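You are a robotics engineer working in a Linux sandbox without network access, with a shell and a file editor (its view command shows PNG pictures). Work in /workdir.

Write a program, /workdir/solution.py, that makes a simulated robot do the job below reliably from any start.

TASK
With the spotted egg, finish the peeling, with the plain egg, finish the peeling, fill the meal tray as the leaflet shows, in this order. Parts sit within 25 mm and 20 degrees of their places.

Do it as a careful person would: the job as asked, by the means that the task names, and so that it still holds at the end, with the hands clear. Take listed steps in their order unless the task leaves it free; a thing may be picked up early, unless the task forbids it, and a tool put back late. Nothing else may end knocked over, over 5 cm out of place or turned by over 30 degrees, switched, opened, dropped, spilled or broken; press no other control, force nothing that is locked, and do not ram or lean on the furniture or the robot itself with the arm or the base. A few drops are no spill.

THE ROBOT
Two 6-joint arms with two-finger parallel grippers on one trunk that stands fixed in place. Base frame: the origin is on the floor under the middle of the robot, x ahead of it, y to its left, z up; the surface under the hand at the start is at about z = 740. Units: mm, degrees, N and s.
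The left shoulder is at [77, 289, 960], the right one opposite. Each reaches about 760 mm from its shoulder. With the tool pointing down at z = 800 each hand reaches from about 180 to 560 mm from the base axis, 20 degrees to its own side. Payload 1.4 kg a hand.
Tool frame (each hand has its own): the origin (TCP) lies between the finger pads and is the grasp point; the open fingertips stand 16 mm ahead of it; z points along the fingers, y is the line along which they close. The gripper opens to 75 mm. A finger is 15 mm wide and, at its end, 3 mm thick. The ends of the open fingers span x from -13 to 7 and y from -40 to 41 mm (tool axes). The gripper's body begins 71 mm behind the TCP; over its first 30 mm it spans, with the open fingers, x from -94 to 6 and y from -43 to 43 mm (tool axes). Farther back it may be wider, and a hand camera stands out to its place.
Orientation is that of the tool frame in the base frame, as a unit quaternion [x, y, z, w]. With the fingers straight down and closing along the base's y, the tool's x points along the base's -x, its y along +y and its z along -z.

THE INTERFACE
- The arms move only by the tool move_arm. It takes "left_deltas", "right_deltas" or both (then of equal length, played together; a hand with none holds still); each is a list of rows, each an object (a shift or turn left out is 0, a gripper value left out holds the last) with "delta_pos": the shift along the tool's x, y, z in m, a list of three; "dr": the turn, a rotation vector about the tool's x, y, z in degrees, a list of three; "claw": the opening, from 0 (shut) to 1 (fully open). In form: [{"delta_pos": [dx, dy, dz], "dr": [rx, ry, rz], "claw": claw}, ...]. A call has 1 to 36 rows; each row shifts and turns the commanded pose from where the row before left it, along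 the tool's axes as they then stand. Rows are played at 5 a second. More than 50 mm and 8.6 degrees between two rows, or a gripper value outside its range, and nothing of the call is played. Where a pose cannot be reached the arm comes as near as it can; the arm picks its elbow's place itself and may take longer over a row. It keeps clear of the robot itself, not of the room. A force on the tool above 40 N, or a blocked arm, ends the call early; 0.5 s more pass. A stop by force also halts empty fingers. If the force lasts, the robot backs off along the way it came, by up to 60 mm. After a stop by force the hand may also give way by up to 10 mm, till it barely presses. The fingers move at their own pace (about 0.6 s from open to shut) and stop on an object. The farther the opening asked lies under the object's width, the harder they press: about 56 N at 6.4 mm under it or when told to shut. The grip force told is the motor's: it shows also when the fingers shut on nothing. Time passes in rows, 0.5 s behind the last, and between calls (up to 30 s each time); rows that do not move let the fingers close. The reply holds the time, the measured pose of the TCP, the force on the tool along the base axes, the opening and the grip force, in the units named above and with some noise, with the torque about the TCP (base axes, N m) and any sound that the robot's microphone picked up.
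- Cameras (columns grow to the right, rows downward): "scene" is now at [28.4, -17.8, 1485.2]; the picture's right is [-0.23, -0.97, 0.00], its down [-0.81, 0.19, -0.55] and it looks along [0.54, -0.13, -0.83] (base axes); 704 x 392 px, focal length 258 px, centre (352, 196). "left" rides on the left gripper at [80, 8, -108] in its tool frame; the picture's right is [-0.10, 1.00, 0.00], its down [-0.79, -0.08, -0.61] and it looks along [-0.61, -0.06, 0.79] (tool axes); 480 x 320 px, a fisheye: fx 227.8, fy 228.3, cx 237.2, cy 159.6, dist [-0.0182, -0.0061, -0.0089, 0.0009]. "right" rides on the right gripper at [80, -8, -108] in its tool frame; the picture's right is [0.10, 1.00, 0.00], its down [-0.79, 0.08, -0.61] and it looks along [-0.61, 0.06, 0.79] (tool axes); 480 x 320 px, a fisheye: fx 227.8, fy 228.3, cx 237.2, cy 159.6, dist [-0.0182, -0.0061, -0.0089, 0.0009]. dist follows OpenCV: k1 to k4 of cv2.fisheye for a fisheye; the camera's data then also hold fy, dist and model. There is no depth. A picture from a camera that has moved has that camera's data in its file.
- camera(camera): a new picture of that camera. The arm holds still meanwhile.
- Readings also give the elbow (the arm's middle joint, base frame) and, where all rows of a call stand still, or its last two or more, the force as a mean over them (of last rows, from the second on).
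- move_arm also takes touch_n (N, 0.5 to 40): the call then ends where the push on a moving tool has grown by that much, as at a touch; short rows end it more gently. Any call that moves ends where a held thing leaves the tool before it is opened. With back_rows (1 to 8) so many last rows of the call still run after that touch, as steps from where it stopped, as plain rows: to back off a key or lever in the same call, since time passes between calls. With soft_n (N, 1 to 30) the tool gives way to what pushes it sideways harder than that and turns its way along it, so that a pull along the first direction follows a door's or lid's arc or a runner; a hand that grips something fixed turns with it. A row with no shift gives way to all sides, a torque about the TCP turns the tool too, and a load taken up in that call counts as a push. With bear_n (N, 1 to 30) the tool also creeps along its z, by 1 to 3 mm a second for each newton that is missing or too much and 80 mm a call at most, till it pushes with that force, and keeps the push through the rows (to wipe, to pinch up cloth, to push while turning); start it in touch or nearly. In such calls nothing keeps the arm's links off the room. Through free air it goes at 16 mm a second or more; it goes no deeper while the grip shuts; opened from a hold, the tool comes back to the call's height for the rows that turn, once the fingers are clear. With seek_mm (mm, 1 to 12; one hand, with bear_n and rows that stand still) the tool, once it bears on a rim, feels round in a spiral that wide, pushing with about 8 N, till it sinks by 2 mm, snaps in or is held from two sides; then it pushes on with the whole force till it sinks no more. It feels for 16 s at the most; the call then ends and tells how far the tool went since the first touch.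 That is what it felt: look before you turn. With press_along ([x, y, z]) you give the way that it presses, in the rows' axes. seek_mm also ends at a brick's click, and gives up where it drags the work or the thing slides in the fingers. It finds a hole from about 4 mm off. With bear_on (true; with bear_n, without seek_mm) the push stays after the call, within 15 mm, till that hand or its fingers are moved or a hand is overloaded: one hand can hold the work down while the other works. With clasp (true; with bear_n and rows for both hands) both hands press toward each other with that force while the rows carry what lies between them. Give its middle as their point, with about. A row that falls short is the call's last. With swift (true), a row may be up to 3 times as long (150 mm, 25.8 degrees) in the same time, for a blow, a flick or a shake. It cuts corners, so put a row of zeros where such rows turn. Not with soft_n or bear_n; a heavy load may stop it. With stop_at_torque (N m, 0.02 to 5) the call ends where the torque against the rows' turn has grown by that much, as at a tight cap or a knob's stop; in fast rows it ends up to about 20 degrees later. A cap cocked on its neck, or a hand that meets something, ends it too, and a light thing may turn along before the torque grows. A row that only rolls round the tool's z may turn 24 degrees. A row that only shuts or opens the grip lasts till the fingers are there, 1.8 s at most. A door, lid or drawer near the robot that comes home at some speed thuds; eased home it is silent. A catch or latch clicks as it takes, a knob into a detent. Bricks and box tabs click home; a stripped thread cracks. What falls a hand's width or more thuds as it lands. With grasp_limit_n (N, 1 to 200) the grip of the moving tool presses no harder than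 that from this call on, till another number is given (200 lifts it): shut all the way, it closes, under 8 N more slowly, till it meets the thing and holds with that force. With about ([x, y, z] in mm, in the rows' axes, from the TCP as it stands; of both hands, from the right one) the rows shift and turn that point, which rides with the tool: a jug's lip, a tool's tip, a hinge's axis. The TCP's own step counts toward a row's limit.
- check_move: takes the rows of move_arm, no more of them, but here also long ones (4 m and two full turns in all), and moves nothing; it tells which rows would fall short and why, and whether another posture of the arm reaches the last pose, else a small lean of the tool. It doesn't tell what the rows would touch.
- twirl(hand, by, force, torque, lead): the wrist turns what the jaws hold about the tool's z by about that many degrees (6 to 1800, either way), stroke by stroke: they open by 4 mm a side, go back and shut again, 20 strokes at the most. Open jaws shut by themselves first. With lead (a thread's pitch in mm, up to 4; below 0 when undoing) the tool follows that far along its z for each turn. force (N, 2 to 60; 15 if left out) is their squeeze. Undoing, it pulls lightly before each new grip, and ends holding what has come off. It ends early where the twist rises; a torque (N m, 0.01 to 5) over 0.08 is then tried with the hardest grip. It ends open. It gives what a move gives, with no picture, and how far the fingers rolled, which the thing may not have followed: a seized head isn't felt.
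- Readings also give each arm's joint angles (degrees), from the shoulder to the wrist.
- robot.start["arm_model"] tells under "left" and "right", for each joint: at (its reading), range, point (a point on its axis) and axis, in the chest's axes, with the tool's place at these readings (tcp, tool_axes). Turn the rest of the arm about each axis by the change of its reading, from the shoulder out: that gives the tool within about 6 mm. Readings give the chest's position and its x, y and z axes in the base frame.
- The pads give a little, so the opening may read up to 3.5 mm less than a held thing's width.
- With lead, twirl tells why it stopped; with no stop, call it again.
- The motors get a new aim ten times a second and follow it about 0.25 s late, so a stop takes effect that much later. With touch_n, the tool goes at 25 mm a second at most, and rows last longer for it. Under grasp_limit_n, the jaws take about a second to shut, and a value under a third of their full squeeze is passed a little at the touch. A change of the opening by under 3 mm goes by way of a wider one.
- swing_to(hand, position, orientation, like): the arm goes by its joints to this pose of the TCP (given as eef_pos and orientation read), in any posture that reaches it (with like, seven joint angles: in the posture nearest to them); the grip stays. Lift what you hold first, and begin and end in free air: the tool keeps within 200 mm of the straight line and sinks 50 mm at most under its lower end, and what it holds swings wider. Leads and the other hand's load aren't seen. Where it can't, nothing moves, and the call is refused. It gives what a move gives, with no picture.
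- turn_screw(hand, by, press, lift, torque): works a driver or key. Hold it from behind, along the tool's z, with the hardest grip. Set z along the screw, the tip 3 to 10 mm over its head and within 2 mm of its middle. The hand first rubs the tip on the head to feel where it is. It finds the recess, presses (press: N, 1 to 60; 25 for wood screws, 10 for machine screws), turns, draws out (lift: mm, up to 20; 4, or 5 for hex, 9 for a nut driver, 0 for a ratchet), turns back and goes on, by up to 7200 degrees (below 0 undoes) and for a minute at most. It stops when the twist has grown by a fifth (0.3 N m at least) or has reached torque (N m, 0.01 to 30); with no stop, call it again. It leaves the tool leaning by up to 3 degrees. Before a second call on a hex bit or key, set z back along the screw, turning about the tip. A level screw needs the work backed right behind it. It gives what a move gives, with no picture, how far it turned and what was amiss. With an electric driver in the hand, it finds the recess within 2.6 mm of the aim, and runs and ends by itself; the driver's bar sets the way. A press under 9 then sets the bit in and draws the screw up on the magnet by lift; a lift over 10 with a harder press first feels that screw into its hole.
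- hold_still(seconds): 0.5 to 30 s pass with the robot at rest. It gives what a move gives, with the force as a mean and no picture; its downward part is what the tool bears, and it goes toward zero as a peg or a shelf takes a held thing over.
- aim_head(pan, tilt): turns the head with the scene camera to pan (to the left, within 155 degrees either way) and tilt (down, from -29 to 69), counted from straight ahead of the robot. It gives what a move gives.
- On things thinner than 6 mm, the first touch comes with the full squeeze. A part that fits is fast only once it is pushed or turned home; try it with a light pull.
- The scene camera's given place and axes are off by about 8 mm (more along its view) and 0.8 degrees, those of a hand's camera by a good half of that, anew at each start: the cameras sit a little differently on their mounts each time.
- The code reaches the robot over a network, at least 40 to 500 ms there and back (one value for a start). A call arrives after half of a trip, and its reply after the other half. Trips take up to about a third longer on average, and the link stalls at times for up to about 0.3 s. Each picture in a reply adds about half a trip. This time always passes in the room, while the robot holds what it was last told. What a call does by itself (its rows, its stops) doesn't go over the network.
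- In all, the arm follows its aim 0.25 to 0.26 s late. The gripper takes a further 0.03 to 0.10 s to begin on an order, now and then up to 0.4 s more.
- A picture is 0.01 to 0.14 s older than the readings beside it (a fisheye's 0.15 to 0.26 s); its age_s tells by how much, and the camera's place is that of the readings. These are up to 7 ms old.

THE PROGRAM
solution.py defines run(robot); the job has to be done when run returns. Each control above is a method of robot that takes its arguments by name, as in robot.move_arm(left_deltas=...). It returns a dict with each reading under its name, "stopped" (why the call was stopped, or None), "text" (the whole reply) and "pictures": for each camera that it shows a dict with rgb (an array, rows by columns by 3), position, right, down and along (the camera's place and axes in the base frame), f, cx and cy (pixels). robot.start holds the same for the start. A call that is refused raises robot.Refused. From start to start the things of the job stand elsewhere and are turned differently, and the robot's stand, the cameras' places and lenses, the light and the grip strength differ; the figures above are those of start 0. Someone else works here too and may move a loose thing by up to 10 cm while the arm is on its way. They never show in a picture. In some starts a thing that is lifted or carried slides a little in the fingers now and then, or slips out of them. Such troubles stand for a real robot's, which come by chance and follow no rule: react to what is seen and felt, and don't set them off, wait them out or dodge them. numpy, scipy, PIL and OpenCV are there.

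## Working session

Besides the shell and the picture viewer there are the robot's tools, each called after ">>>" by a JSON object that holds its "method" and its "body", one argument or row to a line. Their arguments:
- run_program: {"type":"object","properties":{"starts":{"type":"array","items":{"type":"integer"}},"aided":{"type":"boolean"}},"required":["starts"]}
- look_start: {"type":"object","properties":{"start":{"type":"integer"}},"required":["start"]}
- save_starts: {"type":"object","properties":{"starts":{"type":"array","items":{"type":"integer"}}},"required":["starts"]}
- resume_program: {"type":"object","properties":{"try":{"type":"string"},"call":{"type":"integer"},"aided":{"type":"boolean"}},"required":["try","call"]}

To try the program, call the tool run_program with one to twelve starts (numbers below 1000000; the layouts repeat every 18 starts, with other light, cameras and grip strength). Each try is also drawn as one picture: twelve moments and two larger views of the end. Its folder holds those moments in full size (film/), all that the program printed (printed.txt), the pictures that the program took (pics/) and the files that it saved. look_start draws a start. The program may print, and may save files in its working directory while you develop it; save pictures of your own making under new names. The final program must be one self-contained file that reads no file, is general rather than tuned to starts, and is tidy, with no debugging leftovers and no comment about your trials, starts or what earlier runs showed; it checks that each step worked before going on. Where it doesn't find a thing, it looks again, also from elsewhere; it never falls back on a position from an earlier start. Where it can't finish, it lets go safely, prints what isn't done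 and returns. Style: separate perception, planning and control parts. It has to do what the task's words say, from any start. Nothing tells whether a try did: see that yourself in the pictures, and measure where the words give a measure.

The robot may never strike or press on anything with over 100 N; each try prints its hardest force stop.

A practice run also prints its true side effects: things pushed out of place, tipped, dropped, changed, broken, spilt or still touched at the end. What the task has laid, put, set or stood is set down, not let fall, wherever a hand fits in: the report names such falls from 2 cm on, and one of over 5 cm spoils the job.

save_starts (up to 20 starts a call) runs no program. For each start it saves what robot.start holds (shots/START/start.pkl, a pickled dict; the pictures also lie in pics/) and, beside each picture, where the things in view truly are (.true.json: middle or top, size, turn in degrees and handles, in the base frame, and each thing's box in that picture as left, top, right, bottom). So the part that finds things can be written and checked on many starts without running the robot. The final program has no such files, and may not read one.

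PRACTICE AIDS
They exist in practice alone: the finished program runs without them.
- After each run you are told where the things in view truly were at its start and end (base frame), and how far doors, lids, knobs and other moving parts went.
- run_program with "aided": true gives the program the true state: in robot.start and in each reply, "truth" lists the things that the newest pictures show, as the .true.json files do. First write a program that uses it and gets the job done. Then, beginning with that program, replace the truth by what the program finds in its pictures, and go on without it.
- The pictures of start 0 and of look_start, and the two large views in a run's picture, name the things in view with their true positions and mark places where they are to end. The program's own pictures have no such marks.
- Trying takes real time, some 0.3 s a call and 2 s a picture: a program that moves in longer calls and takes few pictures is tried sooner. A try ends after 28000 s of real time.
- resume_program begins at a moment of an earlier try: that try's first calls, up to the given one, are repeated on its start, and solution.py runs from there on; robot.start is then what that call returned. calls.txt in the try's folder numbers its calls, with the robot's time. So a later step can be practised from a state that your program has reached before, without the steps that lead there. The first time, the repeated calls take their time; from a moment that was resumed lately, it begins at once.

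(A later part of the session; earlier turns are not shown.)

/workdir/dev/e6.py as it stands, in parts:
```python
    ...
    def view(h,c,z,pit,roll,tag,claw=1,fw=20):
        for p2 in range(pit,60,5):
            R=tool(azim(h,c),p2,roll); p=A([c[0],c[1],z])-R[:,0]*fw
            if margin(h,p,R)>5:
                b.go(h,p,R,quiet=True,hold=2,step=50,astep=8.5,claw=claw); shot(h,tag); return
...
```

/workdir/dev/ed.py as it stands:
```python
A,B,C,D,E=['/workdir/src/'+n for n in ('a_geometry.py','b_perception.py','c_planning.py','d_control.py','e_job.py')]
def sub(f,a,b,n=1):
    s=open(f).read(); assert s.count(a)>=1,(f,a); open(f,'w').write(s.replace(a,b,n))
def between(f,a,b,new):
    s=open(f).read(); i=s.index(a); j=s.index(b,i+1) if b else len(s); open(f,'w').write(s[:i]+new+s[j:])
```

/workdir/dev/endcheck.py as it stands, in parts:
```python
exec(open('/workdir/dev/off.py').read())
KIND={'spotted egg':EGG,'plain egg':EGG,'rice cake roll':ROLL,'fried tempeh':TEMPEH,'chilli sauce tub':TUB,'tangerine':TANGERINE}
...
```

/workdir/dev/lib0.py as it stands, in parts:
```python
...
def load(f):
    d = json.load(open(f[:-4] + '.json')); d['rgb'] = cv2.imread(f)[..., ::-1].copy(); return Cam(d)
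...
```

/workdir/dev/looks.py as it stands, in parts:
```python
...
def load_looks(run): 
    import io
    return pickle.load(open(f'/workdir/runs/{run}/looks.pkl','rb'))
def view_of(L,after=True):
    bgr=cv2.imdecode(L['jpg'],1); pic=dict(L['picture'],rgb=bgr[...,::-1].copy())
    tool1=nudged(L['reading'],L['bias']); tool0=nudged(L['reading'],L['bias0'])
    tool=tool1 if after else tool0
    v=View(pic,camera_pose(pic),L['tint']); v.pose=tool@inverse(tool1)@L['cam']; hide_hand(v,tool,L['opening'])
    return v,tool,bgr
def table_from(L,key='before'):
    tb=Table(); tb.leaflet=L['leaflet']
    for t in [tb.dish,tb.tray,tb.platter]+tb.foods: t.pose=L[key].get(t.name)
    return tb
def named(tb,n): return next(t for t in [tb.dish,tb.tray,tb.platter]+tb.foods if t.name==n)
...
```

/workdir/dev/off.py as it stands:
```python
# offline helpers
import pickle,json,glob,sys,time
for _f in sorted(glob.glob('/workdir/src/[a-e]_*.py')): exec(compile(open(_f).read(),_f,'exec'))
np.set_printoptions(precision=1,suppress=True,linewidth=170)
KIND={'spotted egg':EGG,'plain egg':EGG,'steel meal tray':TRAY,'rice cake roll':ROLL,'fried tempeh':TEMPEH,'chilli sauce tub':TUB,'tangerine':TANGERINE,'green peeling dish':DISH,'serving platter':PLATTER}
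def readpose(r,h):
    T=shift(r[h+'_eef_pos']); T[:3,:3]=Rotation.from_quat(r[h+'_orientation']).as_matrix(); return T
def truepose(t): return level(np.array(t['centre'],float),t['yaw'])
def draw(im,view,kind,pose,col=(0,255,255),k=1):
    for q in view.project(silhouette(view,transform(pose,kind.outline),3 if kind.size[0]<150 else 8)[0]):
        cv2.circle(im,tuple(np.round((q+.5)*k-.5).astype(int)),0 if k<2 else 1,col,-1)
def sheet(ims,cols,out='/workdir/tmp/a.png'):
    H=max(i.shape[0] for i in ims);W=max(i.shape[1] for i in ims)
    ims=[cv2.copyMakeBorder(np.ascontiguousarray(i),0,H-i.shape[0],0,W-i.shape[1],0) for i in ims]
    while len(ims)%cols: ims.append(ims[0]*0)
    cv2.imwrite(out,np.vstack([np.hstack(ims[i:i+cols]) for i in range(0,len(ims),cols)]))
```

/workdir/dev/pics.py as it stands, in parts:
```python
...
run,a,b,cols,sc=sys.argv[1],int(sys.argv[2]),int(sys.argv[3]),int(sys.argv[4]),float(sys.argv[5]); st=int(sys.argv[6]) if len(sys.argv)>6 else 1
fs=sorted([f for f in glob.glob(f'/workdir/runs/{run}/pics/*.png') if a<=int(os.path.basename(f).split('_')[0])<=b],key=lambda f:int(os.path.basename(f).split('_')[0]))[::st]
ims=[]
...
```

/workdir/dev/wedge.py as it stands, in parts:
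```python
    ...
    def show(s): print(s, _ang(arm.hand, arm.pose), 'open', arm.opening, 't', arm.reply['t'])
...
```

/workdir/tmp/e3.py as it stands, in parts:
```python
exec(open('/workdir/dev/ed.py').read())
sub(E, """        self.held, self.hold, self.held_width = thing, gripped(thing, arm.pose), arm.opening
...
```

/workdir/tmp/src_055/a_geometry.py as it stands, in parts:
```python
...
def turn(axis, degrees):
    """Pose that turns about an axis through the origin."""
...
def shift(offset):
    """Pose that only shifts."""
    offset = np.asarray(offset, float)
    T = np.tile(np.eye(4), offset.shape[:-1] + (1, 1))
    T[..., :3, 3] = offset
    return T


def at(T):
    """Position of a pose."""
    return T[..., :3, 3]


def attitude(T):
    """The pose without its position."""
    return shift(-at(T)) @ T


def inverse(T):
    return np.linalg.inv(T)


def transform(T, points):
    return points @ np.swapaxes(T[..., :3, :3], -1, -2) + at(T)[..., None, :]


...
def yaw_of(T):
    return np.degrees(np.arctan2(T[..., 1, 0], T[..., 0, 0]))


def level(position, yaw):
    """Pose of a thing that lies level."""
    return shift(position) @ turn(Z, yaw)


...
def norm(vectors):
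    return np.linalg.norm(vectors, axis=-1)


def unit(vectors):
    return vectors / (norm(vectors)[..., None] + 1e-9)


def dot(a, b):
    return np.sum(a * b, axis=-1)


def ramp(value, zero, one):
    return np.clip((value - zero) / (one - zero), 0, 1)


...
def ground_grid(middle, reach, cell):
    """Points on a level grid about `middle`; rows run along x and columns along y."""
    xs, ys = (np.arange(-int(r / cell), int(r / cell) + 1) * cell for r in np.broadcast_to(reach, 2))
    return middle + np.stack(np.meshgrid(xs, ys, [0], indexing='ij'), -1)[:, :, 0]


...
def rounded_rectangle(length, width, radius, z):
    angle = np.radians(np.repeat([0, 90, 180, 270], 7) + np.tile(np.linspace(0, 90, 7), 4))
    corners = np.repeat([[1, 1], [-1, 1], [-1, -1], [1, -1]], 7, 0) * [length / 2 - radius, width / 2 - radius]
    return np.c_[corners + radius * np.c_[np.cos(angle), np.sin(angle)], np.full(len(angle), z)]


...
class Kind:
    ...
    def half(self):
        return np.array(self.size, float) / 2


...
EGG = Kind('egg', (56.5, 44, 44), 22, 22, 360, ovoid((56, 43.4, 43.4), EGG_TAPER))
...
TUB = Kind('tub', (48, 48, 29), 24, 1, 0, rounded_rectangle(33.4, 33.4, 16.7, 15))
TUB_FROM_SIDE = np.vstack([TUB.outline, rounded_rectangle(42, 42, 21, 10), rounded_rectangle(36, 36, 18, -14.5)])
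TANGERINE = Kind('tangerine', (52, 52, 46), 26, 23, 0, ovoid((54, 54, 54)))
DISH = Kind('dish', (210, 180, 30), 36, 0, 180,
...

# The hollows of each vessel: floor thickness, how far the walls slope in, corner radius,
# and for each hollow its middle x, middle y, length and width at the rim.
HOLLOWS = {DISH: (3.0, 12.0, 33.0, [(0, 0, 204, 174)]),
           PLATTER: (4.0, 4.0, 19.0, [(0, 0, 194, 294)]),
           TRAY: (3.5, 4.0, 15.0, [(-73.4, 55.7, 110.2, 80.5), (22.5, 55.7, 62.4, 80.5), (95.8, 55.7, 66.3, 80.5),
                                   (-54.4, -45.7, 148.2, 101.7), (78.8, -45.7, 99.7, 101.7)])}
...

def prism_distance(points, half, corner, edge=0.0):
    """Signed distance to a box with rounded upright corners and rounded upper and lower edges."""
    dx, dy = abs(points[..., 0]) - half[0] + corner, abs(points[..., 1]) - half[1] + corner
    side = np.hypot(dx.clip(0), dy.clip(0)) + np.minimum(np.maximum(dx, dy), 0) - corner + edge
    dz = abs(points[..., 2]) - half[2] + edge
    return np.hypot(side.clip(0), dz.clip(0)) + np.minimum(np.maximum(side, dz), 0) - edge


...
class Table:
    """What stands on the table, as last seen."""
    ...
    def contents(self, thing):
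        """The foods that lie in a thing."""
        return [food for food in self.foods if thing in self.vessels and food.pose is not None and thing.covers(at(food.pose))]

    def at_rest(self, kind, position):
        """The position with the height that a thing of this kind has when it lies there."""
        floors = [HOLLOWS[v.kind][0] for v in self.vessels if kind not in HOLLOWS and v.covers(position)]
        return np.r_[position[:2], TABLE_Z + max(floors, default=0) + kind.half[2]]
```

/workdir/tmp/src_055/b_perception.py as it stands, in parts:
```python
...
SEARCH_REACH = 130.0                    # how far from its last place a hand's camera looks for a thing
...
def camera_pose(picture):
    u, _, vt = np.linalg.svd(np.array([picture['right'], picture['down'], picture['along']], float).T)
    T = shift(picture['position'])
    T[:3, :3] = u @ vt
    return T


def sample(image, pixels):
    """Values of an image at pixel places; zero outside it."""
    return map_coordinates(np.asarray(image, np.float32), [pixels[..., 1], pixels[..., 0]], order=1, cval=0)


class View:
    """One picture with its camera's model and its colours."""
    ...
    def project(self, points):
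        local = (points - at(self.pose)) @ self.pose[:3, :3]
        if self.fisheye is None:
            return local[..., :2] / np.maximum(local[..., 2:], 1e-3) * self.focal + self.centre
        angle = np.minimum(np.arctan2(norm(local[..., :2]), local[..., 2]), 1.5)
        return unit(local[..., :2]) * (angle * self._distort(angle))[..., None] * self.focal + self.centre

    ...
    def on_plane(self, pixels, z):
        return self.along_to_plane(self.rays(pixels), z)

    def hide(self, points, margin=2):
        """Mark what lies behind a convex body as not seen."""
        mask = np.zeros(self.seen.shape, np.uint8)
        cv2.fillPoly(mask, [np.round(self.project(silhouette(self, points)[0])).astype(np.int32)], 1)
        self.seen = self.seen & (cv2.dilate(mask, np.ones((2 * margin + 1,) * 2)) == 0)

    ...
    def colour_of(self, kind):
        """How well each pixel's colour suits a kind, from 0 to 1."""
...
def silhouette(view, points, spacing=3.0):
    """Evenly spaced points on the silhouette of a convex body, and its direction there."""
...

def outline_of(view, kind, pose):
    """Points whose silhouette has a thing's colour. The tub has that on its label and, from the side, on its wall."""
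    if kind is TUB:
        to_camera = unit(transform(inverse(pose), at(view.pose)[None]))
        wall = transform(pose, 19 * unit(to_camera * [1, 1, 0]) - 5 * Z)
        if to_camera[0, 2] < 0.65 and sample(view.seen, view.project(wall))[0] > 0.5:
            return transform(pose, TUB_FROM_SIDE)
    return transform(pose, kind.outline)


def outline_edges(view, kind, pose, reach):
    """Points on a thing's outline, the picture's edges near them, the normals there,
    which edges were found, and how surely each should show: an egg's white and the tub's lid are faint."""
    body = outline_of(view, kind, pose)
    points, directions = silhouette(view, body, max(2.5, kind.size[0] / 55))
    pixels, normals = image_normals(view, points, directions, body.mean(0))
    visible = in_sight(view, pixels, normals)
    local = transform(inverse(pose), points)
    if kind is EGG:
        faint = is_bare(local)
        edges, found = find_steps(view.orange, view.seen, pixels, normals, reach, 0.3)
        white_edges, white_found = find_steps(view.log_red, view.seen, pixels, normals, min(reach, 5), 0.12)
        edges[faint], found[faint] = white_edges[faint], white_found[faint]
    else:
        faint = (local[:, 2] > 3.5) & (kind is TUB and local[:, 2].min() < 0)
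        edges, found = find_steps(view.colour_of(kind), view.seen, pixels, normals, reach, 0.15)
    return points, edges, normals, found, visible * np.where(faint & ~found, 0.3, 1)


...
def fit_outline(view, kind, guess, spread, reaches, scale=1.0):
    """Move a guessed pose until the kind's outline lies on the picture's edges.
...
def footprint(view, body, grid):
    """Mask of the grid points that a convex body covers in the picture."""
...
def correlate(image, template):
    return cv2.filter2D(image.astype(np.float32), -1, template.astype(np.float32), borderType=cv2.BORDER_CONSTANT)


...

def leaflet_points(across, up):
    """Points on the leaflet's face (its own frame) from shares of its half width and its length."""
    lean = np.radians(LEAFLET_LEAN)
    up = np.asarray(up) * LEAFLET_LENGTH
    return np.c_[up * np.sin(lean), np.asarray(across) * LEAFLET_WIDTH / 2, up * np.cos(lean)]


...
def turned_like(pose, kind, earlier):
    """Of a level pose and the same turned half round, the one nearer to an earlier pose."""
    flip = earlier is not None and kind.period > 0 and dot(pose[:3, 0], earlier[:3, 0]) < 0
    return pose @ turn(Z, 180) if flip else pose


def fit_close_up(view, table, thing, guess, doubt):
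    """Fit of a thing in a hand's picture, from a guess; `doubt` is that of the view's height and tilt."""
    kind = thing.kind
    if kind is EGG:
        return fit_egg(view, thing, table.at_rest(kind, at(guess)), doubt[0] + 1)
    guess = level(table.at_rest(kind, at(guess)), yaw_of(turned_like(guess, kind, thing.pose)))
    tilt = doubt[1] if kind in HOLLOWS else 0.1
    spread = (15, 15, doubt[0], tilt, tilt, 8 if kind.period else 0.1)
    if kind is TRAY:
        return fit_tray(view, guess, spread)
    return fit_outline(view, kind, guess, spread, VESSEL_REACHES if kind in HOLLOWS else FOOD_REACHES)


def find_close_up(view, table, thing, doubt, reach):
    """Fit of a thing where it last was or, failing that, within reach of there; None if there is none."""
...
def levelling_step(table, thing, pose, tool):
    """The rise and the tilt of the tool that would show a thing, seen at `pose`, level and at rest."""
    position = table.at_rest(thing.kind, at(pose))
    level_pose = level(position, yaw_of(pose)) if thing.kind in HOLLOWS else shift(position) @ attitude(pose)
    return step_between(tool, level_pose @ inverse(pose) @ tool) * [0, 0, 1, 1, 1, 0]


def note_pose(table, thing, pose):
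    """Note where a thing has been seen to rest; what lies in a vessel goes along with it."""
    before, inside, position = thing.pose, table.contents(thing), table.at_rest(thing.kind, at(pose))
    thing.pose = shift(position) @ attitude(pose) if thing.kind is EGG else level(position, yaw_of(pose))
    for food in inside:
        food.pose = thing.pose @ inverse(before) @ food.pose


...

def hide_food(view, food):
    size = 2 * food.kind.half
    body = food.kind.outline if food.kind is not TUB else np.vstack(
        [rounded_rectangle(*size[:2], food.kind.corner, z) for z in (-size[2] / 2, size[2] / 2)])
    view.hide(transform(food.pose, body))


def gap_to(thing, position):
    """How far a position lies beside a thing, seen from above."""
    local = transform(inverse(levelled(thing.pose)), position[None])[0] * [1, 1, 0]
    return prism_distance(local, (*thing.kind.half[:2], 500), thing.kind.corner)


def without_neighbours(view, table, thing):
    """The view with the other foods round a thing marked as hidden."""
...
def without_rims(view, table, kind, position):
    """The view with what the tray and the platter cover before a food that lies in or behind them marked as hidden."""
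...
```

```bash
cd /workdir; cat > tmp/e1.py <<'EOF'
exec(open('/workdir/dev/ed.py').read())
sub(A,'''TUB_FROM_SIDE = np.vstack([TUB.outline, rounded_rectangle(42, 42, 21, 10), rounded_rectangle(36, 36, 18, -14.5)])
''','')
sub(A,'''# The hollows of each vessel:''','''# The tub's outline is that of its red label. Its wall is red too, and its lid white.
TUB_WALL = np.vstack([rounded_rectangle(42, 42, 21, 10), rounded_rectangle(36, 36, 18, -14.5)])
TUB_LID = np.vstack([rounded_rectangle(48, 48, 24, z) for z in (10, 14.5)])
ON_SIDE, ON_LID = 77.0, 180.0   # the slants at which it lies when it has tipped over

# The hollows of each vessel:''')
sub(A,'''def prism_distance(''','''def tipped(tubs, slant):
    """Upright poses of the tub, tipped about its y so that it still touches the same floor."""
    slanted = turn(Y, slant)
    depth = -transform(slanted, np.vstack([TUB_WALL, TUB_LID]))[..., 2].min(-1)
    return tubs @ shift(np.multiply.outer(depth - TUB.half[2], Z)) @ slanted


def is_tipped(kind, pose):
    """Whether this is a tub that slants too much to come to stand."""
    return kind is TUB and pose[2, 2] < 0.65


def prism_distance(''')
s=open(A).read().rstrip('\n')+'''

    def settled(self, kind, pose):
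        """The pose in which a thing that is let go in this one comes to rest."""
        position, axis = self.at_rest(kind, at(pose)), pose[:3, 2]
        if kind is EGG:
            return shift(position) @ attitude(pose)
        if not is_tipped(kind, pose):
            return level(position, yaw_of(pose))
        if axis[2] < -0.5:
            return tipped(level(position, 0), ON_LID)
        return tipped(level(position, np.degrees(np.arctan2(axis[1], axis[0]))), ON_SIDE)
'''
open(A,'w').write(s)

between(B,'def outline_of(','def outline_edges(','''def outline_of(view, kind, pose):
    """Points whose silhouette has a thing's colour. Of the tub, they are on its label or its wall or both, whichever show."""
    if kind is TUB:
        to_camera = unit(transform(inverse(pose), at(view.pose)[None]))
        wall = transform(pose, 19 * unit(to_camera * [1, 1, 0]) - 5 * Z)
        if to_camera[0, 2] < 0.15:
            return transform(pose, TUB_WALL)
        if to_camera[0, 2] < 0.65 and sample(view.seen, view.project(wall))[0] > 0.5:
            return transform(pose, np.vstack([TUB.outline, TUB_WALL]))
    return transform(pose, kind.outline)


''')
sub(B,'''def leaflet_points(''','''def tub_stance(view, table, tub, position):
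    """The tub's pose near a position that best matches the red and white in the picture: standing, on its lid,
    or on its side in some direction. In doubt, it lies as it did."""
    middle = table.at_rest(TUB, position)
    grid, patch = ground_grid(middle, 90, 1.8), ground_grid(middle, 66, 1.8)
    red, pale, seen = (sample(image, view.project(grid)) for image in (view.colour_of(TUB), view.pale, view.seen))
    as_red, as_white = seen * (2 * red - 1), seen * (0.6 * pale * (1 - red) - 0.4 - 0.6 * red)
    poses = [level(middle, 0), tipped(level(middle, 0), ON_LID), *tipped(level(middle, np.arange(0, 360, 15)), ON_SIDE)]
    best = []
    for pose in poses:
        wall, lid, label = (footprint(view, transform(pose, part), patch) for part in (TUB_WALL, TUB_LID, TUB.outline))
        reds = wall & ~lid | label if at(inverse(pose) @ view.pose)[2] > TUB.half[2] else wall
        score = (correlate(as_red, reds) + correlate(as_white, (wall | lid) - reds)) * (norm(grid - middle) < 24)
        alike = ramp(dot(pose[:3, 2], tub.pose[:3, 2]), 0.5, 0.9)
        best.append((score.max() * (1 + 0.15 * alike), shift(grid.reshape(-1, 3)[score.argmax()] - middle) @ pose))
    return max(best, key=lambda entry: entry[0])[1]


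def leaflet_points(''')
sub(B,'''    guess = level(table.at_rest(kind, at(guess)), yaw_of(turned_like(guess, kind, thing.pose)))
''','''    if kind is TUB and is_tipped(kind, stance := tub_stance(view, table, thing, at(guess))):
        return fit_outline(view, kind, stance, (4, 4, doubt[0], 0.1, 0.1, 5), (4, 2.5, 2))
    guess = level(table.at_rest(kind, at(guess)), yaw_of(turned_like(guess, kind, thing.pose)))
''')
sub(B,'''    position = table.at_rest(thing.kind, at(pose))
    level_pose = level(position, yaw_of(pose)) if thing.kind in HOLLOWS else shift(position) @ attitude(pose)
''','''    settled = table.settled(thing.kind, pose)
    level_pose = settled if thing.kind in HOLLOWS else shift(at(settled)) @ attitude(pose)
''')
sub(B,'''    before, inside, position = thing.pose, table.contents(thing), table.at_rest(thing.kind, at(pose))
    thing.pose = shift(position) @ attitude(pose) if thing.kind is EGG else level(position, yaw_of(pose))
''','''    before, inside = thing.pose, table.contents(thing)
    thing.pose = table.settled(thing.kind, pose)
''')
between(B,'def hide_food(','def gap_to(','''def hide_food(view, food):
    view.hide(transform(food.pose, np.vstack([TUB_LID, TUB_LID * [1, 1, -1]]) if food.kind is TUB else food.kind.outline))


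''')
EOF
python tmp/e1.py; grep -n "TUB_FROM_SIDE" -r src dev
cat > dev/tipshow.py <<'EOF'
# tipshow.py RUN FROM TO x y : stance of the tub in the program's own pictures (camera as given)
import sys,os
exec(open('/workdir/dev/off.py').read())
run,a,b=sys.argv[1],int(sys.argv[2]),int(sys.argv[3])
fs=sorted([f for f in glob.glob(f'/workdir/runs/{run}/pics/*.png') if a<=int(os.path.basename(f).split('_')[0])<=b and 'scene' not in f],key=lambda f:int(os.path.basename(f).split('_')[0]))
ims=[]
for f in fs:
    bgr=cv2.imread(f); j=json.load(open(f[:-3]+'json')); pic=dict(j,rgb=bgr[...,::-1].copy())
    v=View(pic,camera_pose(pic)); tb=Table(); tub=tb.foods[5]
    red=cv2.GaussianBlur(v.colour_of(TUB)*v.seen,(0,0),6)
    if red.max()<0.5: continue
    y,x=np.unravel_index(red.argmax(),red.shape); p=v.on_plane(np.array([x,y],float),757)
    tub.pose=level(tb.at_rest(TUB,p),0); t0=time.time()
    st=tub_stance(v,tb,tub,p); t1=time.time()-t0; fit=find_close_up(v,tb,tub,(4,2),60)
    k=2; im=cv2.resize(bgr,None,fx=k,fy=k,interpolation=cv2.INTER_CUBIC); P=st if fit is None else fit.pose
    for part,col in ((TUB_LID,(0,255,255)),(TUB_WALL,(0,255,0))):
        for q in v.project(silhouette(v,transform(P,part),4)[0]): cv2.circle(im,tuple(np.round((q+.5)*k-.5).astype(int)),1,col,-1)
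    im=cv2.copyMakeBorder(im,*[100]*4,0)[y*k:y*k+200,x*k:x*k+200].copy()
    s='%s %d/%d %s'%(os.path.basename(f)[:3],np.degrees(np.arccos(P[2,2])),np.degrees(np.arctan2(P[1,2],P[0,2])),fit and '%.2f'%fit.agreeing)
    cv2.putText(im,s,(3,14),0,.45,(255,255,255),1); ims.append(im); print(s,at(P),'%.2f'%t1)
sheet(ims,8)
EOF
python dev/tipshow.py 055_start245 590 880 | tail -45
```

```text
593 0/103 1.00 [ 330.4 -157.2  761. ] 0.13
598 0/110 1.00 [ 329.7 -155.4  760.9] 0.12
615 77/-14 0.88 [ 359.3 -164.1  761.2] 0.12
621 76/-12 0.94 [ 360.1 -162.7  763.5] 0.12
627 77/-13 0.84 [ 357.5 -158.2  765.8] 0.16
634 77/-9 0.98 [ 341.4 -148.1  761.4] 0.17
641 76/-13 0.85 [ 356.  -163.9  766.1] 0.15
649 77/-9 0.97 [ 340.7 -148.2  762.4] 0.17
655 77/-45 None [ 356.4 -151.   761.1] 0.16
658 76/-8 0.95 [ 352.5 -153.2  757.9] 0.12
664 77/-5 0.98 [ 343.5 -148.8  763.1] 0.16
670 76/-11 0.83 [ 353.2 -154.6  762.4] 0.12
677 77/-8 0.98 [ 343.2 -149.   763.9] 0.14
683 76/-11 0.84 [ 354.8 -155.3  764.2] 0.19
690 77/-5 0.98 [ 343.4 -148.5  763.3] 0.12
694 76/-13 0.85 [ 358.7 -163.3  760.8] 0.12
698 76/-16 0.78 [ 359.2 -164.6  763.5] 0.13
714 77/0 0.99 [ 350.6 -151.   762.4] 0.12
720 76/-8 0.93 [ 358.  -161.8  764.1] 0.12
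727 77/0 0.99 [ 351.1 -150.9  762.2] 0.12
734 76/0 0.88 [ 363.8 -167.9  768.1] 0.14
742 77/0 0.96 [ 350.7 -150.8  762. ] 0.12
748 76/0 0.83 [ 366.5 -147.8  759. ] 0.12
754 77/0 0.98 [ 350.7 -150.8  761.8] 0.12
760 77/0 0.99 [ 351.1 -146.2  760.2] 0.12
763 77/-1 1.00 [ 352.5 -152.5  758.8] 0.12
767 76/0 1.00 [ 355.  -151.6  758. ] 0.12
778 77/0 None [607.6  34.8 761.1] 0.12
781 77/0 None [610.5  44.2 761.1] 0.14
790 179/132 0.87 [559.   30.3 758. ] 0.17
795 76/29 0.98 [564.3  31.4 761.4] 0.17
801 76/30 0.83 [570.2  30.2 761.2] 0.17
807 76/27 0.98 [568.3  26.8 762.4] 0.17
817 77/-137 0.53 [564.   33.4 759.9] 0.17
820 76/59 0.65 [583.4  25.7 762.2] 0.12
824 76/153 0.50 [515.9  78.8 761.6] 0.17
827 76/123 0.53 [524.7  46.7 761.7] 0.17
831 76/27 0.98 [567.6  28.5 763.2] 0.17
852 76/26 0.78 [569.4  26.8 762.1] 0.17
860 76/32 0.88 [566.6  27.8 763.3] 0.16
863 76/28 0.79 [570.7  21.7 761.1] 0.13
867 76/19 0.91 [537.7  40.  759. ] 0.19
871 77/30 0.99 [543.1  28.2 761.4] 0.19
875 76/29 0.87 [569.5  29.9 760.8] 0.19
878 76/27 0.83 [579.9  23.6 762.5] 0.18
```

View /workdir/tmp/a.png

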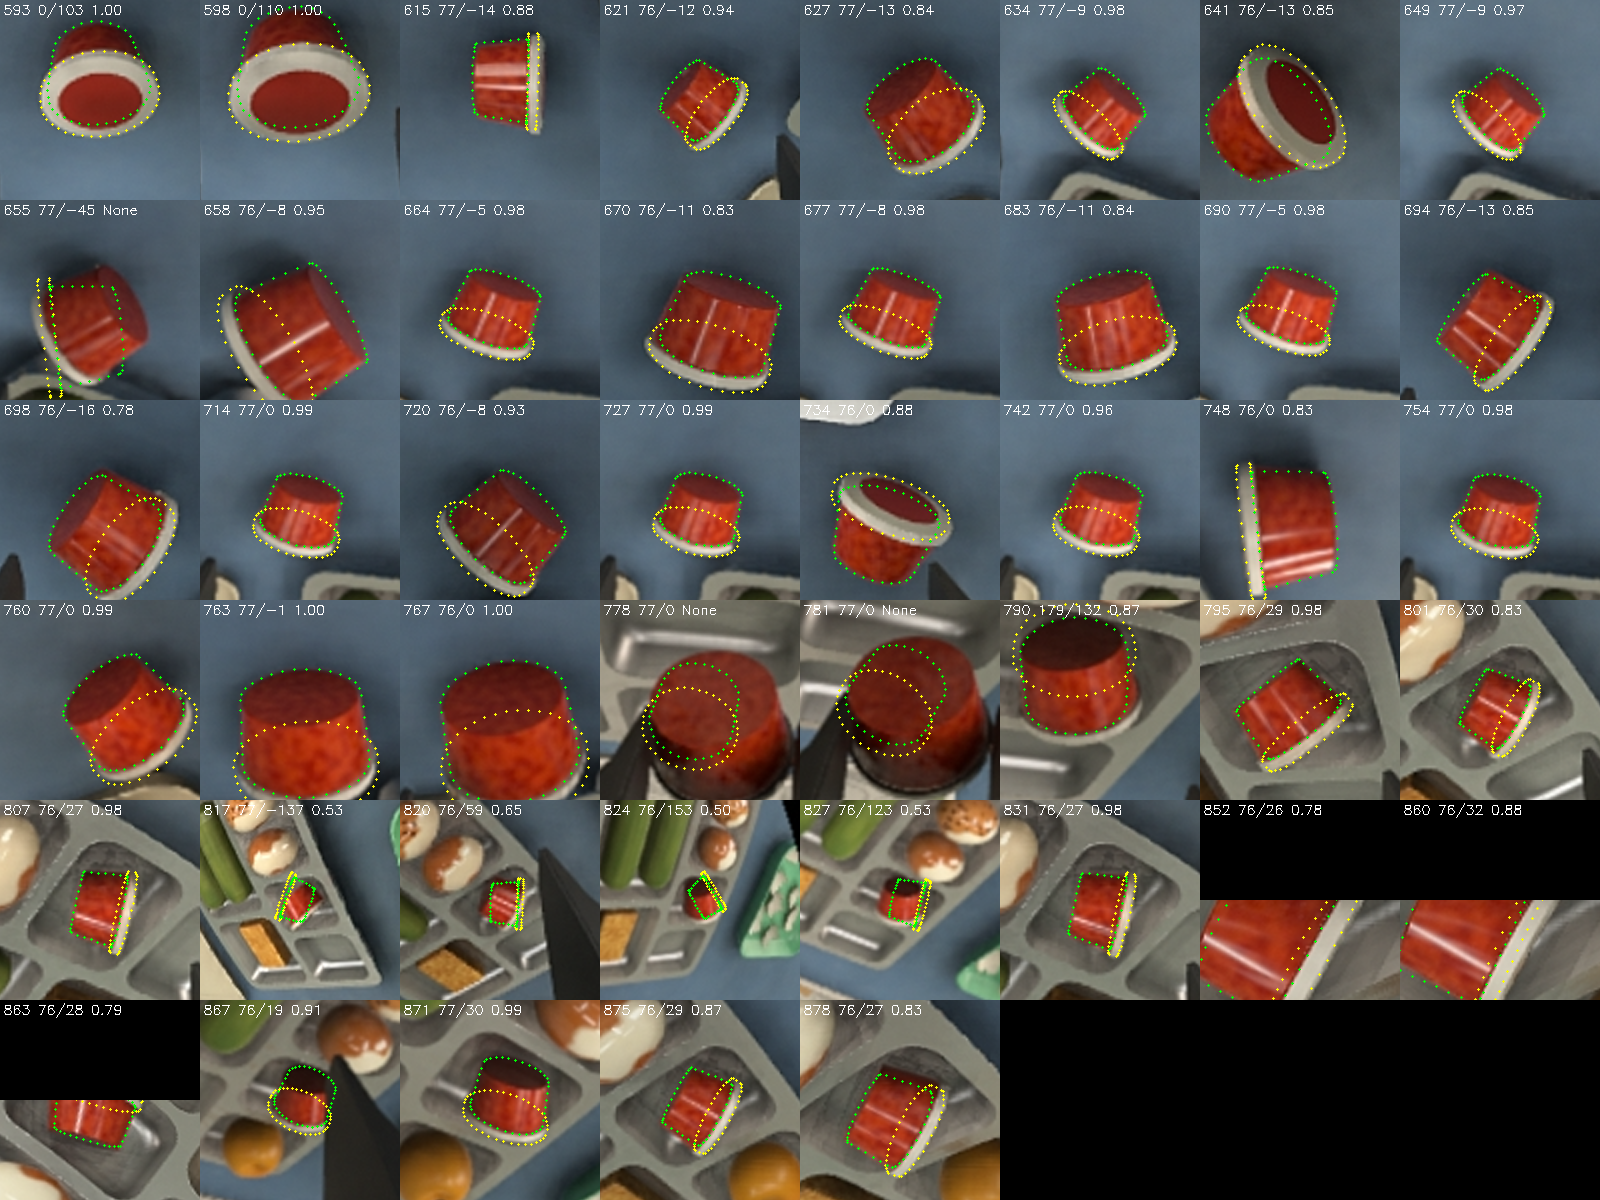

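```bash
cd /workdir; cat > dev/stancebench.py <<'EOF'
# stancebench.py part parts : how often a standing tub is taken for a tipped one
import sys
exec(open('/workdir/dev/looks.py').read())
part,parts=int(sys.argv[1]),int(sys.argv[2])
n=0;bad=[]
for d in sorted(glob.glob('/workdir/runs/0[3-5]*/looks.pkl'))[part::parts]:
    run=d.split('/')[-2]
    if run>='056': continue
    try: Ls=load_looks(run)
    except Exception: continue
    for i,L in enumerate(Ls):
        p=L['before'].get('tub')
        if p is None or L['held']=='tub': continue
        if not('tub' in L['wanted'] or 'tub' in L['shown']): continue
        v,tool,bgr=view_of(L); tb=table_from(L,'after'); t=named(tb,'tub')
        if L['held']: hide_food(v,named(tb,L['held']))
        t.pose=p; q=find_close_up(without_neighbours(v,tb,t),tb,t,(2,1),SEARCH_REACH if 'tub' in L['wanted'] else 40); n+=1
        if q is not None and is_tipped(TUB,q.pose) or (q is None and 'tub' in L['shown']):
            print(run,i,'tub' in L['wanted'],q and (round(q.pose[2,2],2),round(q.agreeing,2),round(q.visible,2)),'el %.2f'%unit(at(v.pose)-at(p))[2],'d %d'%norm(at(v.pose)-at(p)),flush=True)
print(n)
EOF
(OMP_NUM_THREADS=1 python dev/stancebench.py 0 2 > tmp/s0.txt &  OMP_NUM_THREADS=1 python dev/stancebench.py 1 2 > tmp/s1.txt; wait); cat tmp/s0.txt tmp/s1.txt
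```

```text
041_start28 95 False (np.float64(0.22), np.float64(0.7), np.float64(0.42)) el 0.69 d 237
041_start34 59 True (np.float64(0.22), np.float64(0.63), np.float64(0.4)) el 0.56 d 163
041_start34 63 False (np.float64(0.22), np.float64(0.61), np.float64(0.5)) el 0.70 d 233
041_start34 67 True None el 0.81 d 249
041_start37 54 True None el 0.89 d 191
041_start37 57 True None el 0.87 d 189
041_start37 60 False None el 0.92 d 156
041_start39 49 False None el 0.78 d 140
041_start41 65 False None el 0.71 d 229
041_start41 68 True (np.float64(0.22), np.float64(0.51), np.float64(0.75)) el 0.81 d 260
043_start44 81 True None el 0.47 d 163
043_start53 80 True None el 0.67 d 174
043_start56 64 True None el 0.48 d 156
047_start200 86 False None el 0.71 d 189
052_start0 91 False None el 0.92 d 165
052_start14 86 True None el 0.91 d 188
052_start14 89 False (np.float64(0.22), np.float64(0.45), np.float64(0.49)) el 1.00 d 166
052_start14 90 False (np.float64(0.22), np.float64(0.45), np.float64(0.53)) el 0.99 d 172
052_start16 107 True (np.float64(0.22), np.float64(0.54), np.float64(0.51)) el 0.81 d 248
054_start12 48 False None el 0.98 d 199
054_start3 40 False None el 0.98 d 228
135
030_start31 26 True None el 0.61 d 172
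041_start29 86 False None el 0.76 d 147
041_start36 61 True None el 0.84 d 163
041_start36 66 False None el 0.90 d 148
041_start40 65 False None el 0.72 d 128
041_start89 98 False None el 0.56 d 227
043_start43 59 False (np.float64(0.23), np.float64(0.54), np.float64(0.52)) el 0.98 d 168
043_start43 88 True None el 0.81 d 250
043_start45 61 True None el 0.52 d 165
043_start48 80 False None el 0.66 d 179
043_start50 91 False (np.float64(0.22), np.float64(0.43), np.float64(0.5)) el 0.91 d 163
043_start58 55 False None el 0.81 d 158
047_start208 86 False (np.float64(0.22), np.float64(0.5), np.float64(0.41)) el 0.69 d 245
052_start1 74 False None el 0.92 d 142
054_start5 42 False (np.float64(0.22), np.float64(0.82), np.float64(0.68)) el 0.70 d 232
054_start5 46 True (np.float64(0.22), np.float64(0.46), np.float64(0.7)) el 0.81 d 260
171
```

```bash
cd /workdir; cat > dev/stanceshow.py <<'EOF'
import sys
exec(open('/workdir/dev/looks.py').read())
ims=[];cache={}
for line in sys.stdin:
    w=line.split()
    if len(w)<2: continue
    run,i=w[0],int(w[1])
    if run not in cache: cache={run:load_looks(run)}
    L=cache[run][i]; v,tool,bgr=view_of(L); tb=table_from(L,'after'); t=named(tb,'tub'); p=at(t.pose)
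    if L['held']: hide_food(v,named(tb,L['held']))
    t.pose=L['before']['tub']; v2=without_rims(without_neighbours(v,tb,t),tb,TUB,p)
    P=tub_stance(v2,tb,t,at(t.pose)); k=2
    bgr=np.where(v2.seen[...,None],bgr,bgr//2+np.uint8([60,0,60]))
    im=cv2.resize(bgr,None,fx=k,fy=k,interpolation=cv2.INTER_CUBIC)
    for part,col in ((TUB_LID,(0,255,255)),(TUB_WALL,(0,255,0))):
        for q in v.project(silhouette(v,transform(P,part),4)[0]): cv2.circle(im,tuple(np.round((q+.5)*k-.5).astype(int)),1,col,-1)
    x,y=v.project(p).clip(-50,[520,360]).astype(int)
    im=cv2.copyMakeBorder(im,*[200]*4,0)[y*k+100:y*k+300,x*k+100:x*k+300].copy()
    cv2.putText(im,'%s %d s%d'%(run.replace('start',''),i,np.degrees(np.arccos(P[2,2]))),(3,14),0,.45,(255,255,255),1); ims.append(im)
sheet(ims,8)
EOF
cat tmp/s0.txt tmp/s1.txt | python dev/stanceshow.py
```

```text
(no output)
```

View /workdir/tmp/a.png

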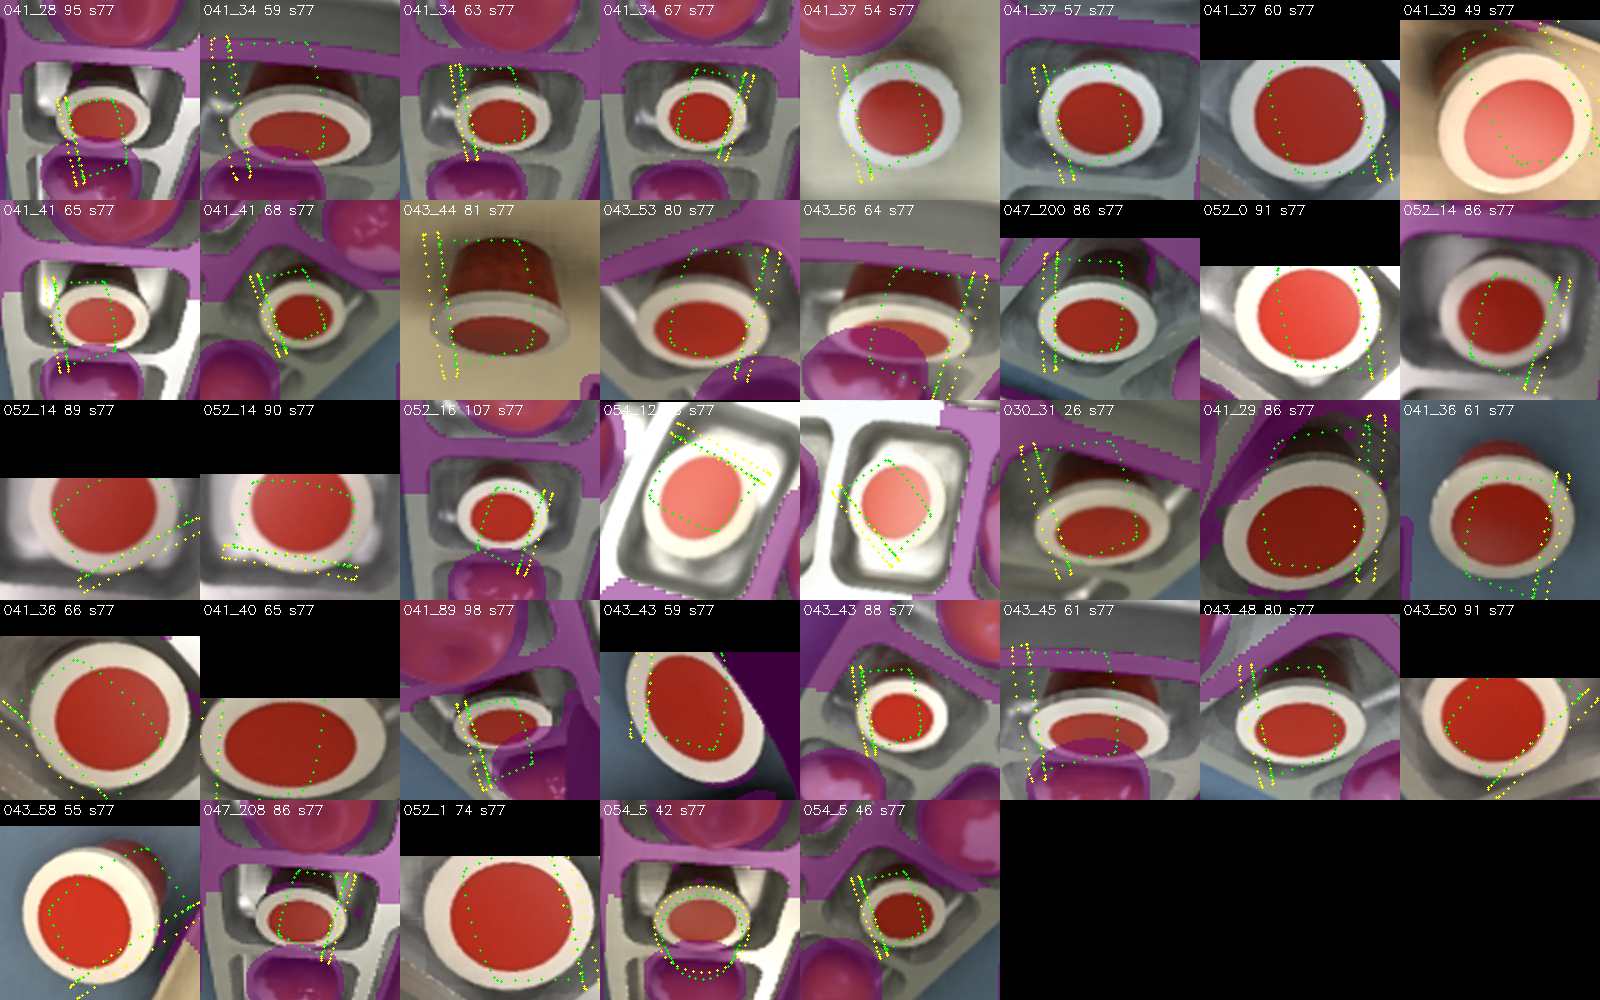

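```bash
cd /workdir; cat > dev/stancecache.py <<'EOF'
# cache of views of the tub: standing ones from stored looks, lying ones from 055_start245
import sys,os
exec(open('/workdir/dev/looks.py').read())
out=[]
for d in sorted(glob.glob('/workdir/runs/0[2-5]*/looks.pkl')):
    run=d.split('/')[-2]
    if run>='056' or run<'023': continue
    try: Ls=load_looks(run)
    except Exception: continue
    for i,L in enumerate(Ls):
        p=L['before'].get('tub')
        if p is None or L['held']=='tub' or not('tub' in L['wanted'] or 'tub' in L['shown']): continue
        out.append((run,i,L))
pickle.dump(out,open('/workdir/tmp/tubviews.pkl','wb')); print(len(out))
EOF
python dev/stancecache.py
cat > dev/stancebench.py <<'EOF'
# stancebench.py part parts : how often a standing tub is taken for a tipped one
import sys
exec(open('/workdir/dev/looks.py').read())
part,parts=int(sys.argv[1]),int(sys.argv[2]); n=0
for run,i,L in pickle.load(open('/workdir/tmp/tubviews.pkl','rb'))[part::parts]:
    v,tool,bgr=view_of(L); tb=table_from(L,'after'); t=named(tb,'tub'); p=at(t.pose)
    if L['held']: hide_food(v,named(tb,L['held']))
    if 'tub' not in L['shown']: continue
    v=without_rims(without_neighbours(v,tb,t),tb,TUB,p); t.pose=t.pose@turn(X,180)@turn(Y,55); n+=1
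    P=tub_stance(v,tb,t,p)
    if is_tipped(TUB,P): print(run,i,'tub' in L['wanted'],'el %.2f'%unit(at(v.pose)-p)[2],'d %d'%norm(at(v.pose)-p),flush=True)
print(n)
EOF
cat > tmp/e2.py <<'EOF'
exec(open('/workdir/dev/ed.py').read())
between(B,"    red, pale, seen = (sample(image, view.project(grid))","    poses = [level(middle, 0)",'''    red, light, seen = (sample(image, view.project(grid)) for image in (view.colour_of(TUB), view.brightness, view.seen))
    light = light / np.percentile(light, 75)
    as_red = seen * (red - (1 - red) * ramp(light, 0.25, 0.6))
    as_white = seen * (0.4 * (1 - red) * ramp(light, 0.8, 1.2) - red)
''')
EOF
python tmp/e2.py; (OMP_NUM_THREADS=1 python dev/stancebench.py 0 2 > tmp/s0.txt &  OMP_NUM_THREADS=1 python dev/stancebench.py 1 2 > tmp/s1.txt; wait); cat tmp/s0.txt tmp/s1.txt; python dev/tipshow.py 055_start245 590 880 | awk '{printf "%s %s %s; ",$1,$2,$3}'
```

```text
581
023_start0 103 True el 0.88 d 197
023_start0 110 False el 0.94 d 150
023_start0 173 True el 0.68 d 263
023_start13 37 False el 0.78 d 239
023_start13 90 True el 0.76 d 176
023_start13 92 True el 0.77 d 176
023_start13 98 True el 0.61 d 181
023_start13 103 True el 0.69 d 277
023_start13 109 True el 0.69 d 281
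023_start14 72 True el 0.99 d 176
023_start14 78 False el 0.71 d 241
023_start14 80 True el 0.59 d 294
023_start14 85 False el 0.61 d 266
023_start14 87 False el 0.60 d 266
023_start14 97 True el 0.59 d 291
023_start14 99 True el 0.69 d 258
023_start8 43 False el 0.76 d 231
023_start8 83 True el 0.61 d 170
023_start8 115 False el 0.59 d 271
024_start0 26 True el 0.88 d 196
024_start13 42 True el 0.81 d 181
024_start13 48 True el 0.64 d 167
024_start13 51 True el 0.58 d 162
024_start14 50 False el 0.99 d 159
024_start14 53 False el 0.60 d 336
024_start8 65 True el 0.55 d 168
024_start8 72 False el 0.70 d 132
024_start8 75 False el 0.68 d 207
025_start13 14 True el 0.83 d 180
025_start13 16 True el 0.81 d 185
025_start13 18 True el 0.82 d 183
025_start13 20 True el 0.82 d 183
025_start13 22 True el 0.82 d 181
025_start13 24 True el 0.82 d 181
025_start13 26 True el 0.82 d 182
025_start13 30 True el 0.75 d 194
025_start2 15 True el 0.80 d 184
025_start2 17 True el 0.76 d 172
025_start2 23 True el 0.76 d 165
025_start2 27 True el 0.76 d 162
025_start2 35 True el 0.73 d 164
025_start8 10 False el 0.97 d 164
027_start1 9 False el 0.92 d 165
028_start20 69 True el 0.51 d 255
028_start20 74 True el 0.67 d 170
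028_start21 45 False el 0.82 d 145
028_start22 72 False el 0.68 d 181
028_start23 61 True el 0.79 d 164
028_start23 67 False el 0.70 d 232
029_start24 55 False el 0.52 d 207
029_start24 58 False el 0.73 d 154
029_start24 66 True el 0.58 d 162
029_start24 68 True el 0.51 d 183
029_start24 80 False el 0.76 d 162
029_start25 79 True el 0.61 d 156
029_start25 82 True el 0.62 d 170
029_start26 66 False el 0.59 d 134
029_start26 72 False el 0.70 d 194
029_start27 71 True el 0.82 d 245
030_start31 26 True el 0.62 d 171
041_start28 88 True el 0.88 d 189
041_start33 59 True el 0.66 d 177
041_start34 59 True el 0.56 d 162
041_start34 67 True el 0.81 d 250
041_start37 54 True el 0.90 d 189
041_start37 57 True el 0.87 d 189
041_start37 61 False el 0.92 d 159
041_start38 92 False el 0.74 d 182
041_start39 67 True el 0.87 d 192
041_start40 57 True el 0.88 d 132
041_start40 59 True el 0.55 d 170
041_start41 58 True el 0.85 d 189
041_start41 68 True el 0.80 d 264
041_start89 94 True el 0.69 d 177
041_start89 103 True el 0.69 d 246
043_start42 63 False el 0.98 d 157
043_start43 41 False el 0.88 d 209
043_start43 43 False el 0.86 d 245
043_start43 45 False el 0.67 d 216
043_start43 59 False el 0.98 d 168
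043_start43 85 False el 0.71 d 241
043_start44 83 True el 0.58 d 172
043_start45 58 True el 0.53 d 167
043_start45 61 True el 0.52 d 165
043_start45 69 True el 0.80 d 243
043_start47 61 True el 0.67 d 150
043_start48 59 False el 0.61 d 190
043_start48 79 False el 0.67 d 195
043_start49 67 True el 0.76 d 172
043_start49 75 False el 0.73 d 241
043_start50 74 True el 0.91 d 207
043_start50 76 True el 0.98 d 189
043_start50 84 False el 0.73 d 248
043_start50 90 True el 0.82 d 259
043_start50 92 False el 0.84 d 134
043_start50 94 False el 0.88 d 142
043_start53 77 True el 0.72 d 170
043_start53 80 True el 0.68 d 172
043_start54 62 True el 0.90 d 191
043_start54 69 False el 0.90 d 167
043_start56 64 True el 0.46 d 160
043_start58 54 False el 0.85 d 181
047_start200 89 False el 0.70 d 176
047_start208 73 False el 0.56 d 323
047_start208 88 False el 0.87 d 245
052_start0 83 True el 0.84 d 205
052_start0 90 False el 0.92 d 152
052_start1 63 False el 0.94 d 164
052_start1 67 True el 0.87 d 183
052_start1 74 False el 0.93 d 141
052_start14 86 True el 0.90 d 188
052_start14 90 False el 1.00 d 172
052_start15 86 True el 0.66 d 174
052_start16 107 True el 0.81 d 249
052_start17 100 True el 0.61 d 164
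052_start17 111 True el 0.69 d 252
054_start12 48 False el 0.98 d 197
054_start3 10 False el 0.83 d 165
054_start3 35 True el 0.86 d 193
054_start3 40 False el 0.98 d 228
054_start5 34 True el 0.88 d 182
054_start5 36 True el 0.79 d 168
288
023_start0 86 False el 0.70 d 230
023_start0 109 False el 0.94 d 134
023_start13 36 False el 0.74 d 236
023_start13 44 False el 0.40 d 222
023_start13 95 True el 0.49 d 161
023_start13 106 True el 0.70 d 280
023_start14 71 True el 0.99 d 200
023_start14 74 True el 0.99 d 206
023_start14 81 True el 0.69 d 258
023_start14 86 False el 0.68 d 200
023_start14 90 True el 0.58 d 292
023_start14 92 True el 0.70 d 259
023_start14 100 False el 0.99 d 168
023_start8 44 False el 0.69 d 209
023_start8 84 True el 0.48 d 155
023_start8 90 False el 0.71 d 129
023_start8 94 True el 0.73 d 242
023_start8 96 True el 0.58 d 302
024_start0 36 True el 0.79 d 259
024_start13 5 False el 0.78 d 245
024_start13 55 False el 0.74 d 245
024_start14 47 True el 0.90 d 191
024_start14 51 False el 0.99 d 176
024_start8 10 False el 0.76 d 230
025_start13 17 True el 0.67 d 196
025_start13 19 True el 0.65 d 193
025_start13 21 True el 0.66 d 193
025_start13 27 True el 0.68 d 186
025_start13 31 True el 0.69 d 181
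025_start2 18 True el 0.72 d 162
025_start2 22 True el 0.79 d 177
025_start2 24 True el 0.78 d 170
027_start13 21 True el 0.44 d 155
028_start20 83 False el 0.89 d 207
028_start21 61 True el 0.89 d 191
028_start21 71 True el 0.73 d 166
028_start21 75 True el 0.80 d 253
028_start22 79 False el 0.68 d 182
028_start23 60 True el 0.87 d 186
028_start23 71 True el 0.80 d 259
029_start24 49 False el 0.75 d 165
029_start24 51 False el 0.97 d 141
029_start24 67 True el 0.46 d 161
029_start24 76 False el 0.79 d 123
029_start26 60 True el 0.62 d 168
029_start27 68 False el 0.75 d 229
041_start28 89 True el 0.82 d 170
041_start28 95 False el 0.69 d 238
041_start29 86 False el 0.78 d 142
041_start30 70 False el 0.70 d 190
041_start33 69 True el 0.70 d 262
041_start34 63 False el 0.70 d 233
041_start36 61 True el 0.84 d 162
041_start36 66 False el 0.90 d 146
041_start36 71 True el 0.80 d 259
041_start37 49 False el 0.92 d 179
041_start37 53 True el 0.86 d 198
041_start37 60 False el 0.93 d 155
041_start38 73 True el 0.51 d 248
041_start38 91 False el 0.69 d 203
041_start39 49 False el 0.78 d 139
041_start39 74 True el 0.80 d 259
041_start40 58 True el 0.62 d 187
041_start40 65 False el 0.72 d 128
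041_start41 59 True el 0.79 d 160
041_start41 65 False el 0.71 d 229
041_start89 98 False el 0.56 d 226
043_start42 62 False el 0.76 d 168
043_start43 42 False el 0.89 d 200
043_start43 57 False el 0.98 d 141
043_start43 78 True el 0.65 d 176
043_start43 88 True el 0.81 d 250
043_start44 86 False el 0.72 d 121
043_start47 60 True el 0.74 d 174
043_start47 68 False el 0.75 d 111
043_start47 73 False el 0.67 d 187
043_start48 58 False el 0.88 d 204
043_start48 80 False el 0.66 d 180
043_start49 66 True el 0.80 d 179
043_start49 78 True el 0.71 d 252
043_start50 80 True el 0.99 d 210
043_start50 87 False el 0.85 d 257
043_start50 91 False el 0.90 d 164
043_start53 84 False el 0.57 d 226
043_start54 63 True el 0.84 d 174
043_start56 70 False el 0.74 d 165
043_start58 49 False el 0.61 d 213
043_start58 55 False el 0.81 d 158
043_start58 68 False el 0.70 d 121
047_start200 86 False el 0.70 d 192
047_start200 88 False el 0.84 d 220
047_start208 78 True el 0.89 d 194
047_start208 86 False el 0.69 d 244
052_start0 84 True el 0.88 d 193
052_start0 87 True el 0.88 d 188
052_start0 91 False el 0.93 d 164
052_start0 95 False el 0.92 d 231
052_start1 68 True el 0.88 d 179
052_start14 84 True el 0.89 d 170
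052_start14 89 False el 1.00 d 166
052_start14 94 True el 0.82 d 250
052_start15 93 False el 0.63 d 223
052_start17 99 True el 0.69 d 181
052_start17 102 True el 0.67 d 175
054_start12 41 True el 0.75 d 158
054_start12 51 True el 0.82 d 250
054_start3 11 False el 0.77 d 144
054_start3 43 True el 0.80 d 253
054_start5 46 True el 0.80 d 264
284
593 0/103 1.00; 598 0/110 1.00; 615 77/-14 0.88; 621 77/-135 None; 627 77/-13 0.84; 634 77/-9 0.98; 641 77/150 None; 649 77/-9 0.97; 655 77/-45 None; 658 76/-9 0.96; 664 77/-5 0.98; 670 76/-11 0.83; 677 77/-5 0.95; 683 76/-11 0.84; 690 77/-5 0.98; 694 76/-13 0.85; 698 76/-16 0.78; 714 77/0 0.99; 720 76/-4 0.84; 727 77/0 0.99; 734 77/-45 None; 742 77/0 0.96; 748 76/0 0.83; 754 77/0 0.98; 760 77/0 0.99; 763 77/-1 1.00; 767 76/0 1.00; 778 77/0 None; 781 77/0 None; 790 179/132 0.87; 795 76/29 0.98; 801 76/30 0.83; 807 76/27 0.98; 817 77/-134 0.48; 820 76/59 0.64; 824 76/30 1.00; 827 76/29 0.93; 831 76/27 1.00; 852 76/26 0.78; 860 76/27 0.78; 863 76/28 0.79; 867 76/27 0.89; 871 77/30 0.99; 875 76/29 0.87; 878 76/27 0.83; 
```

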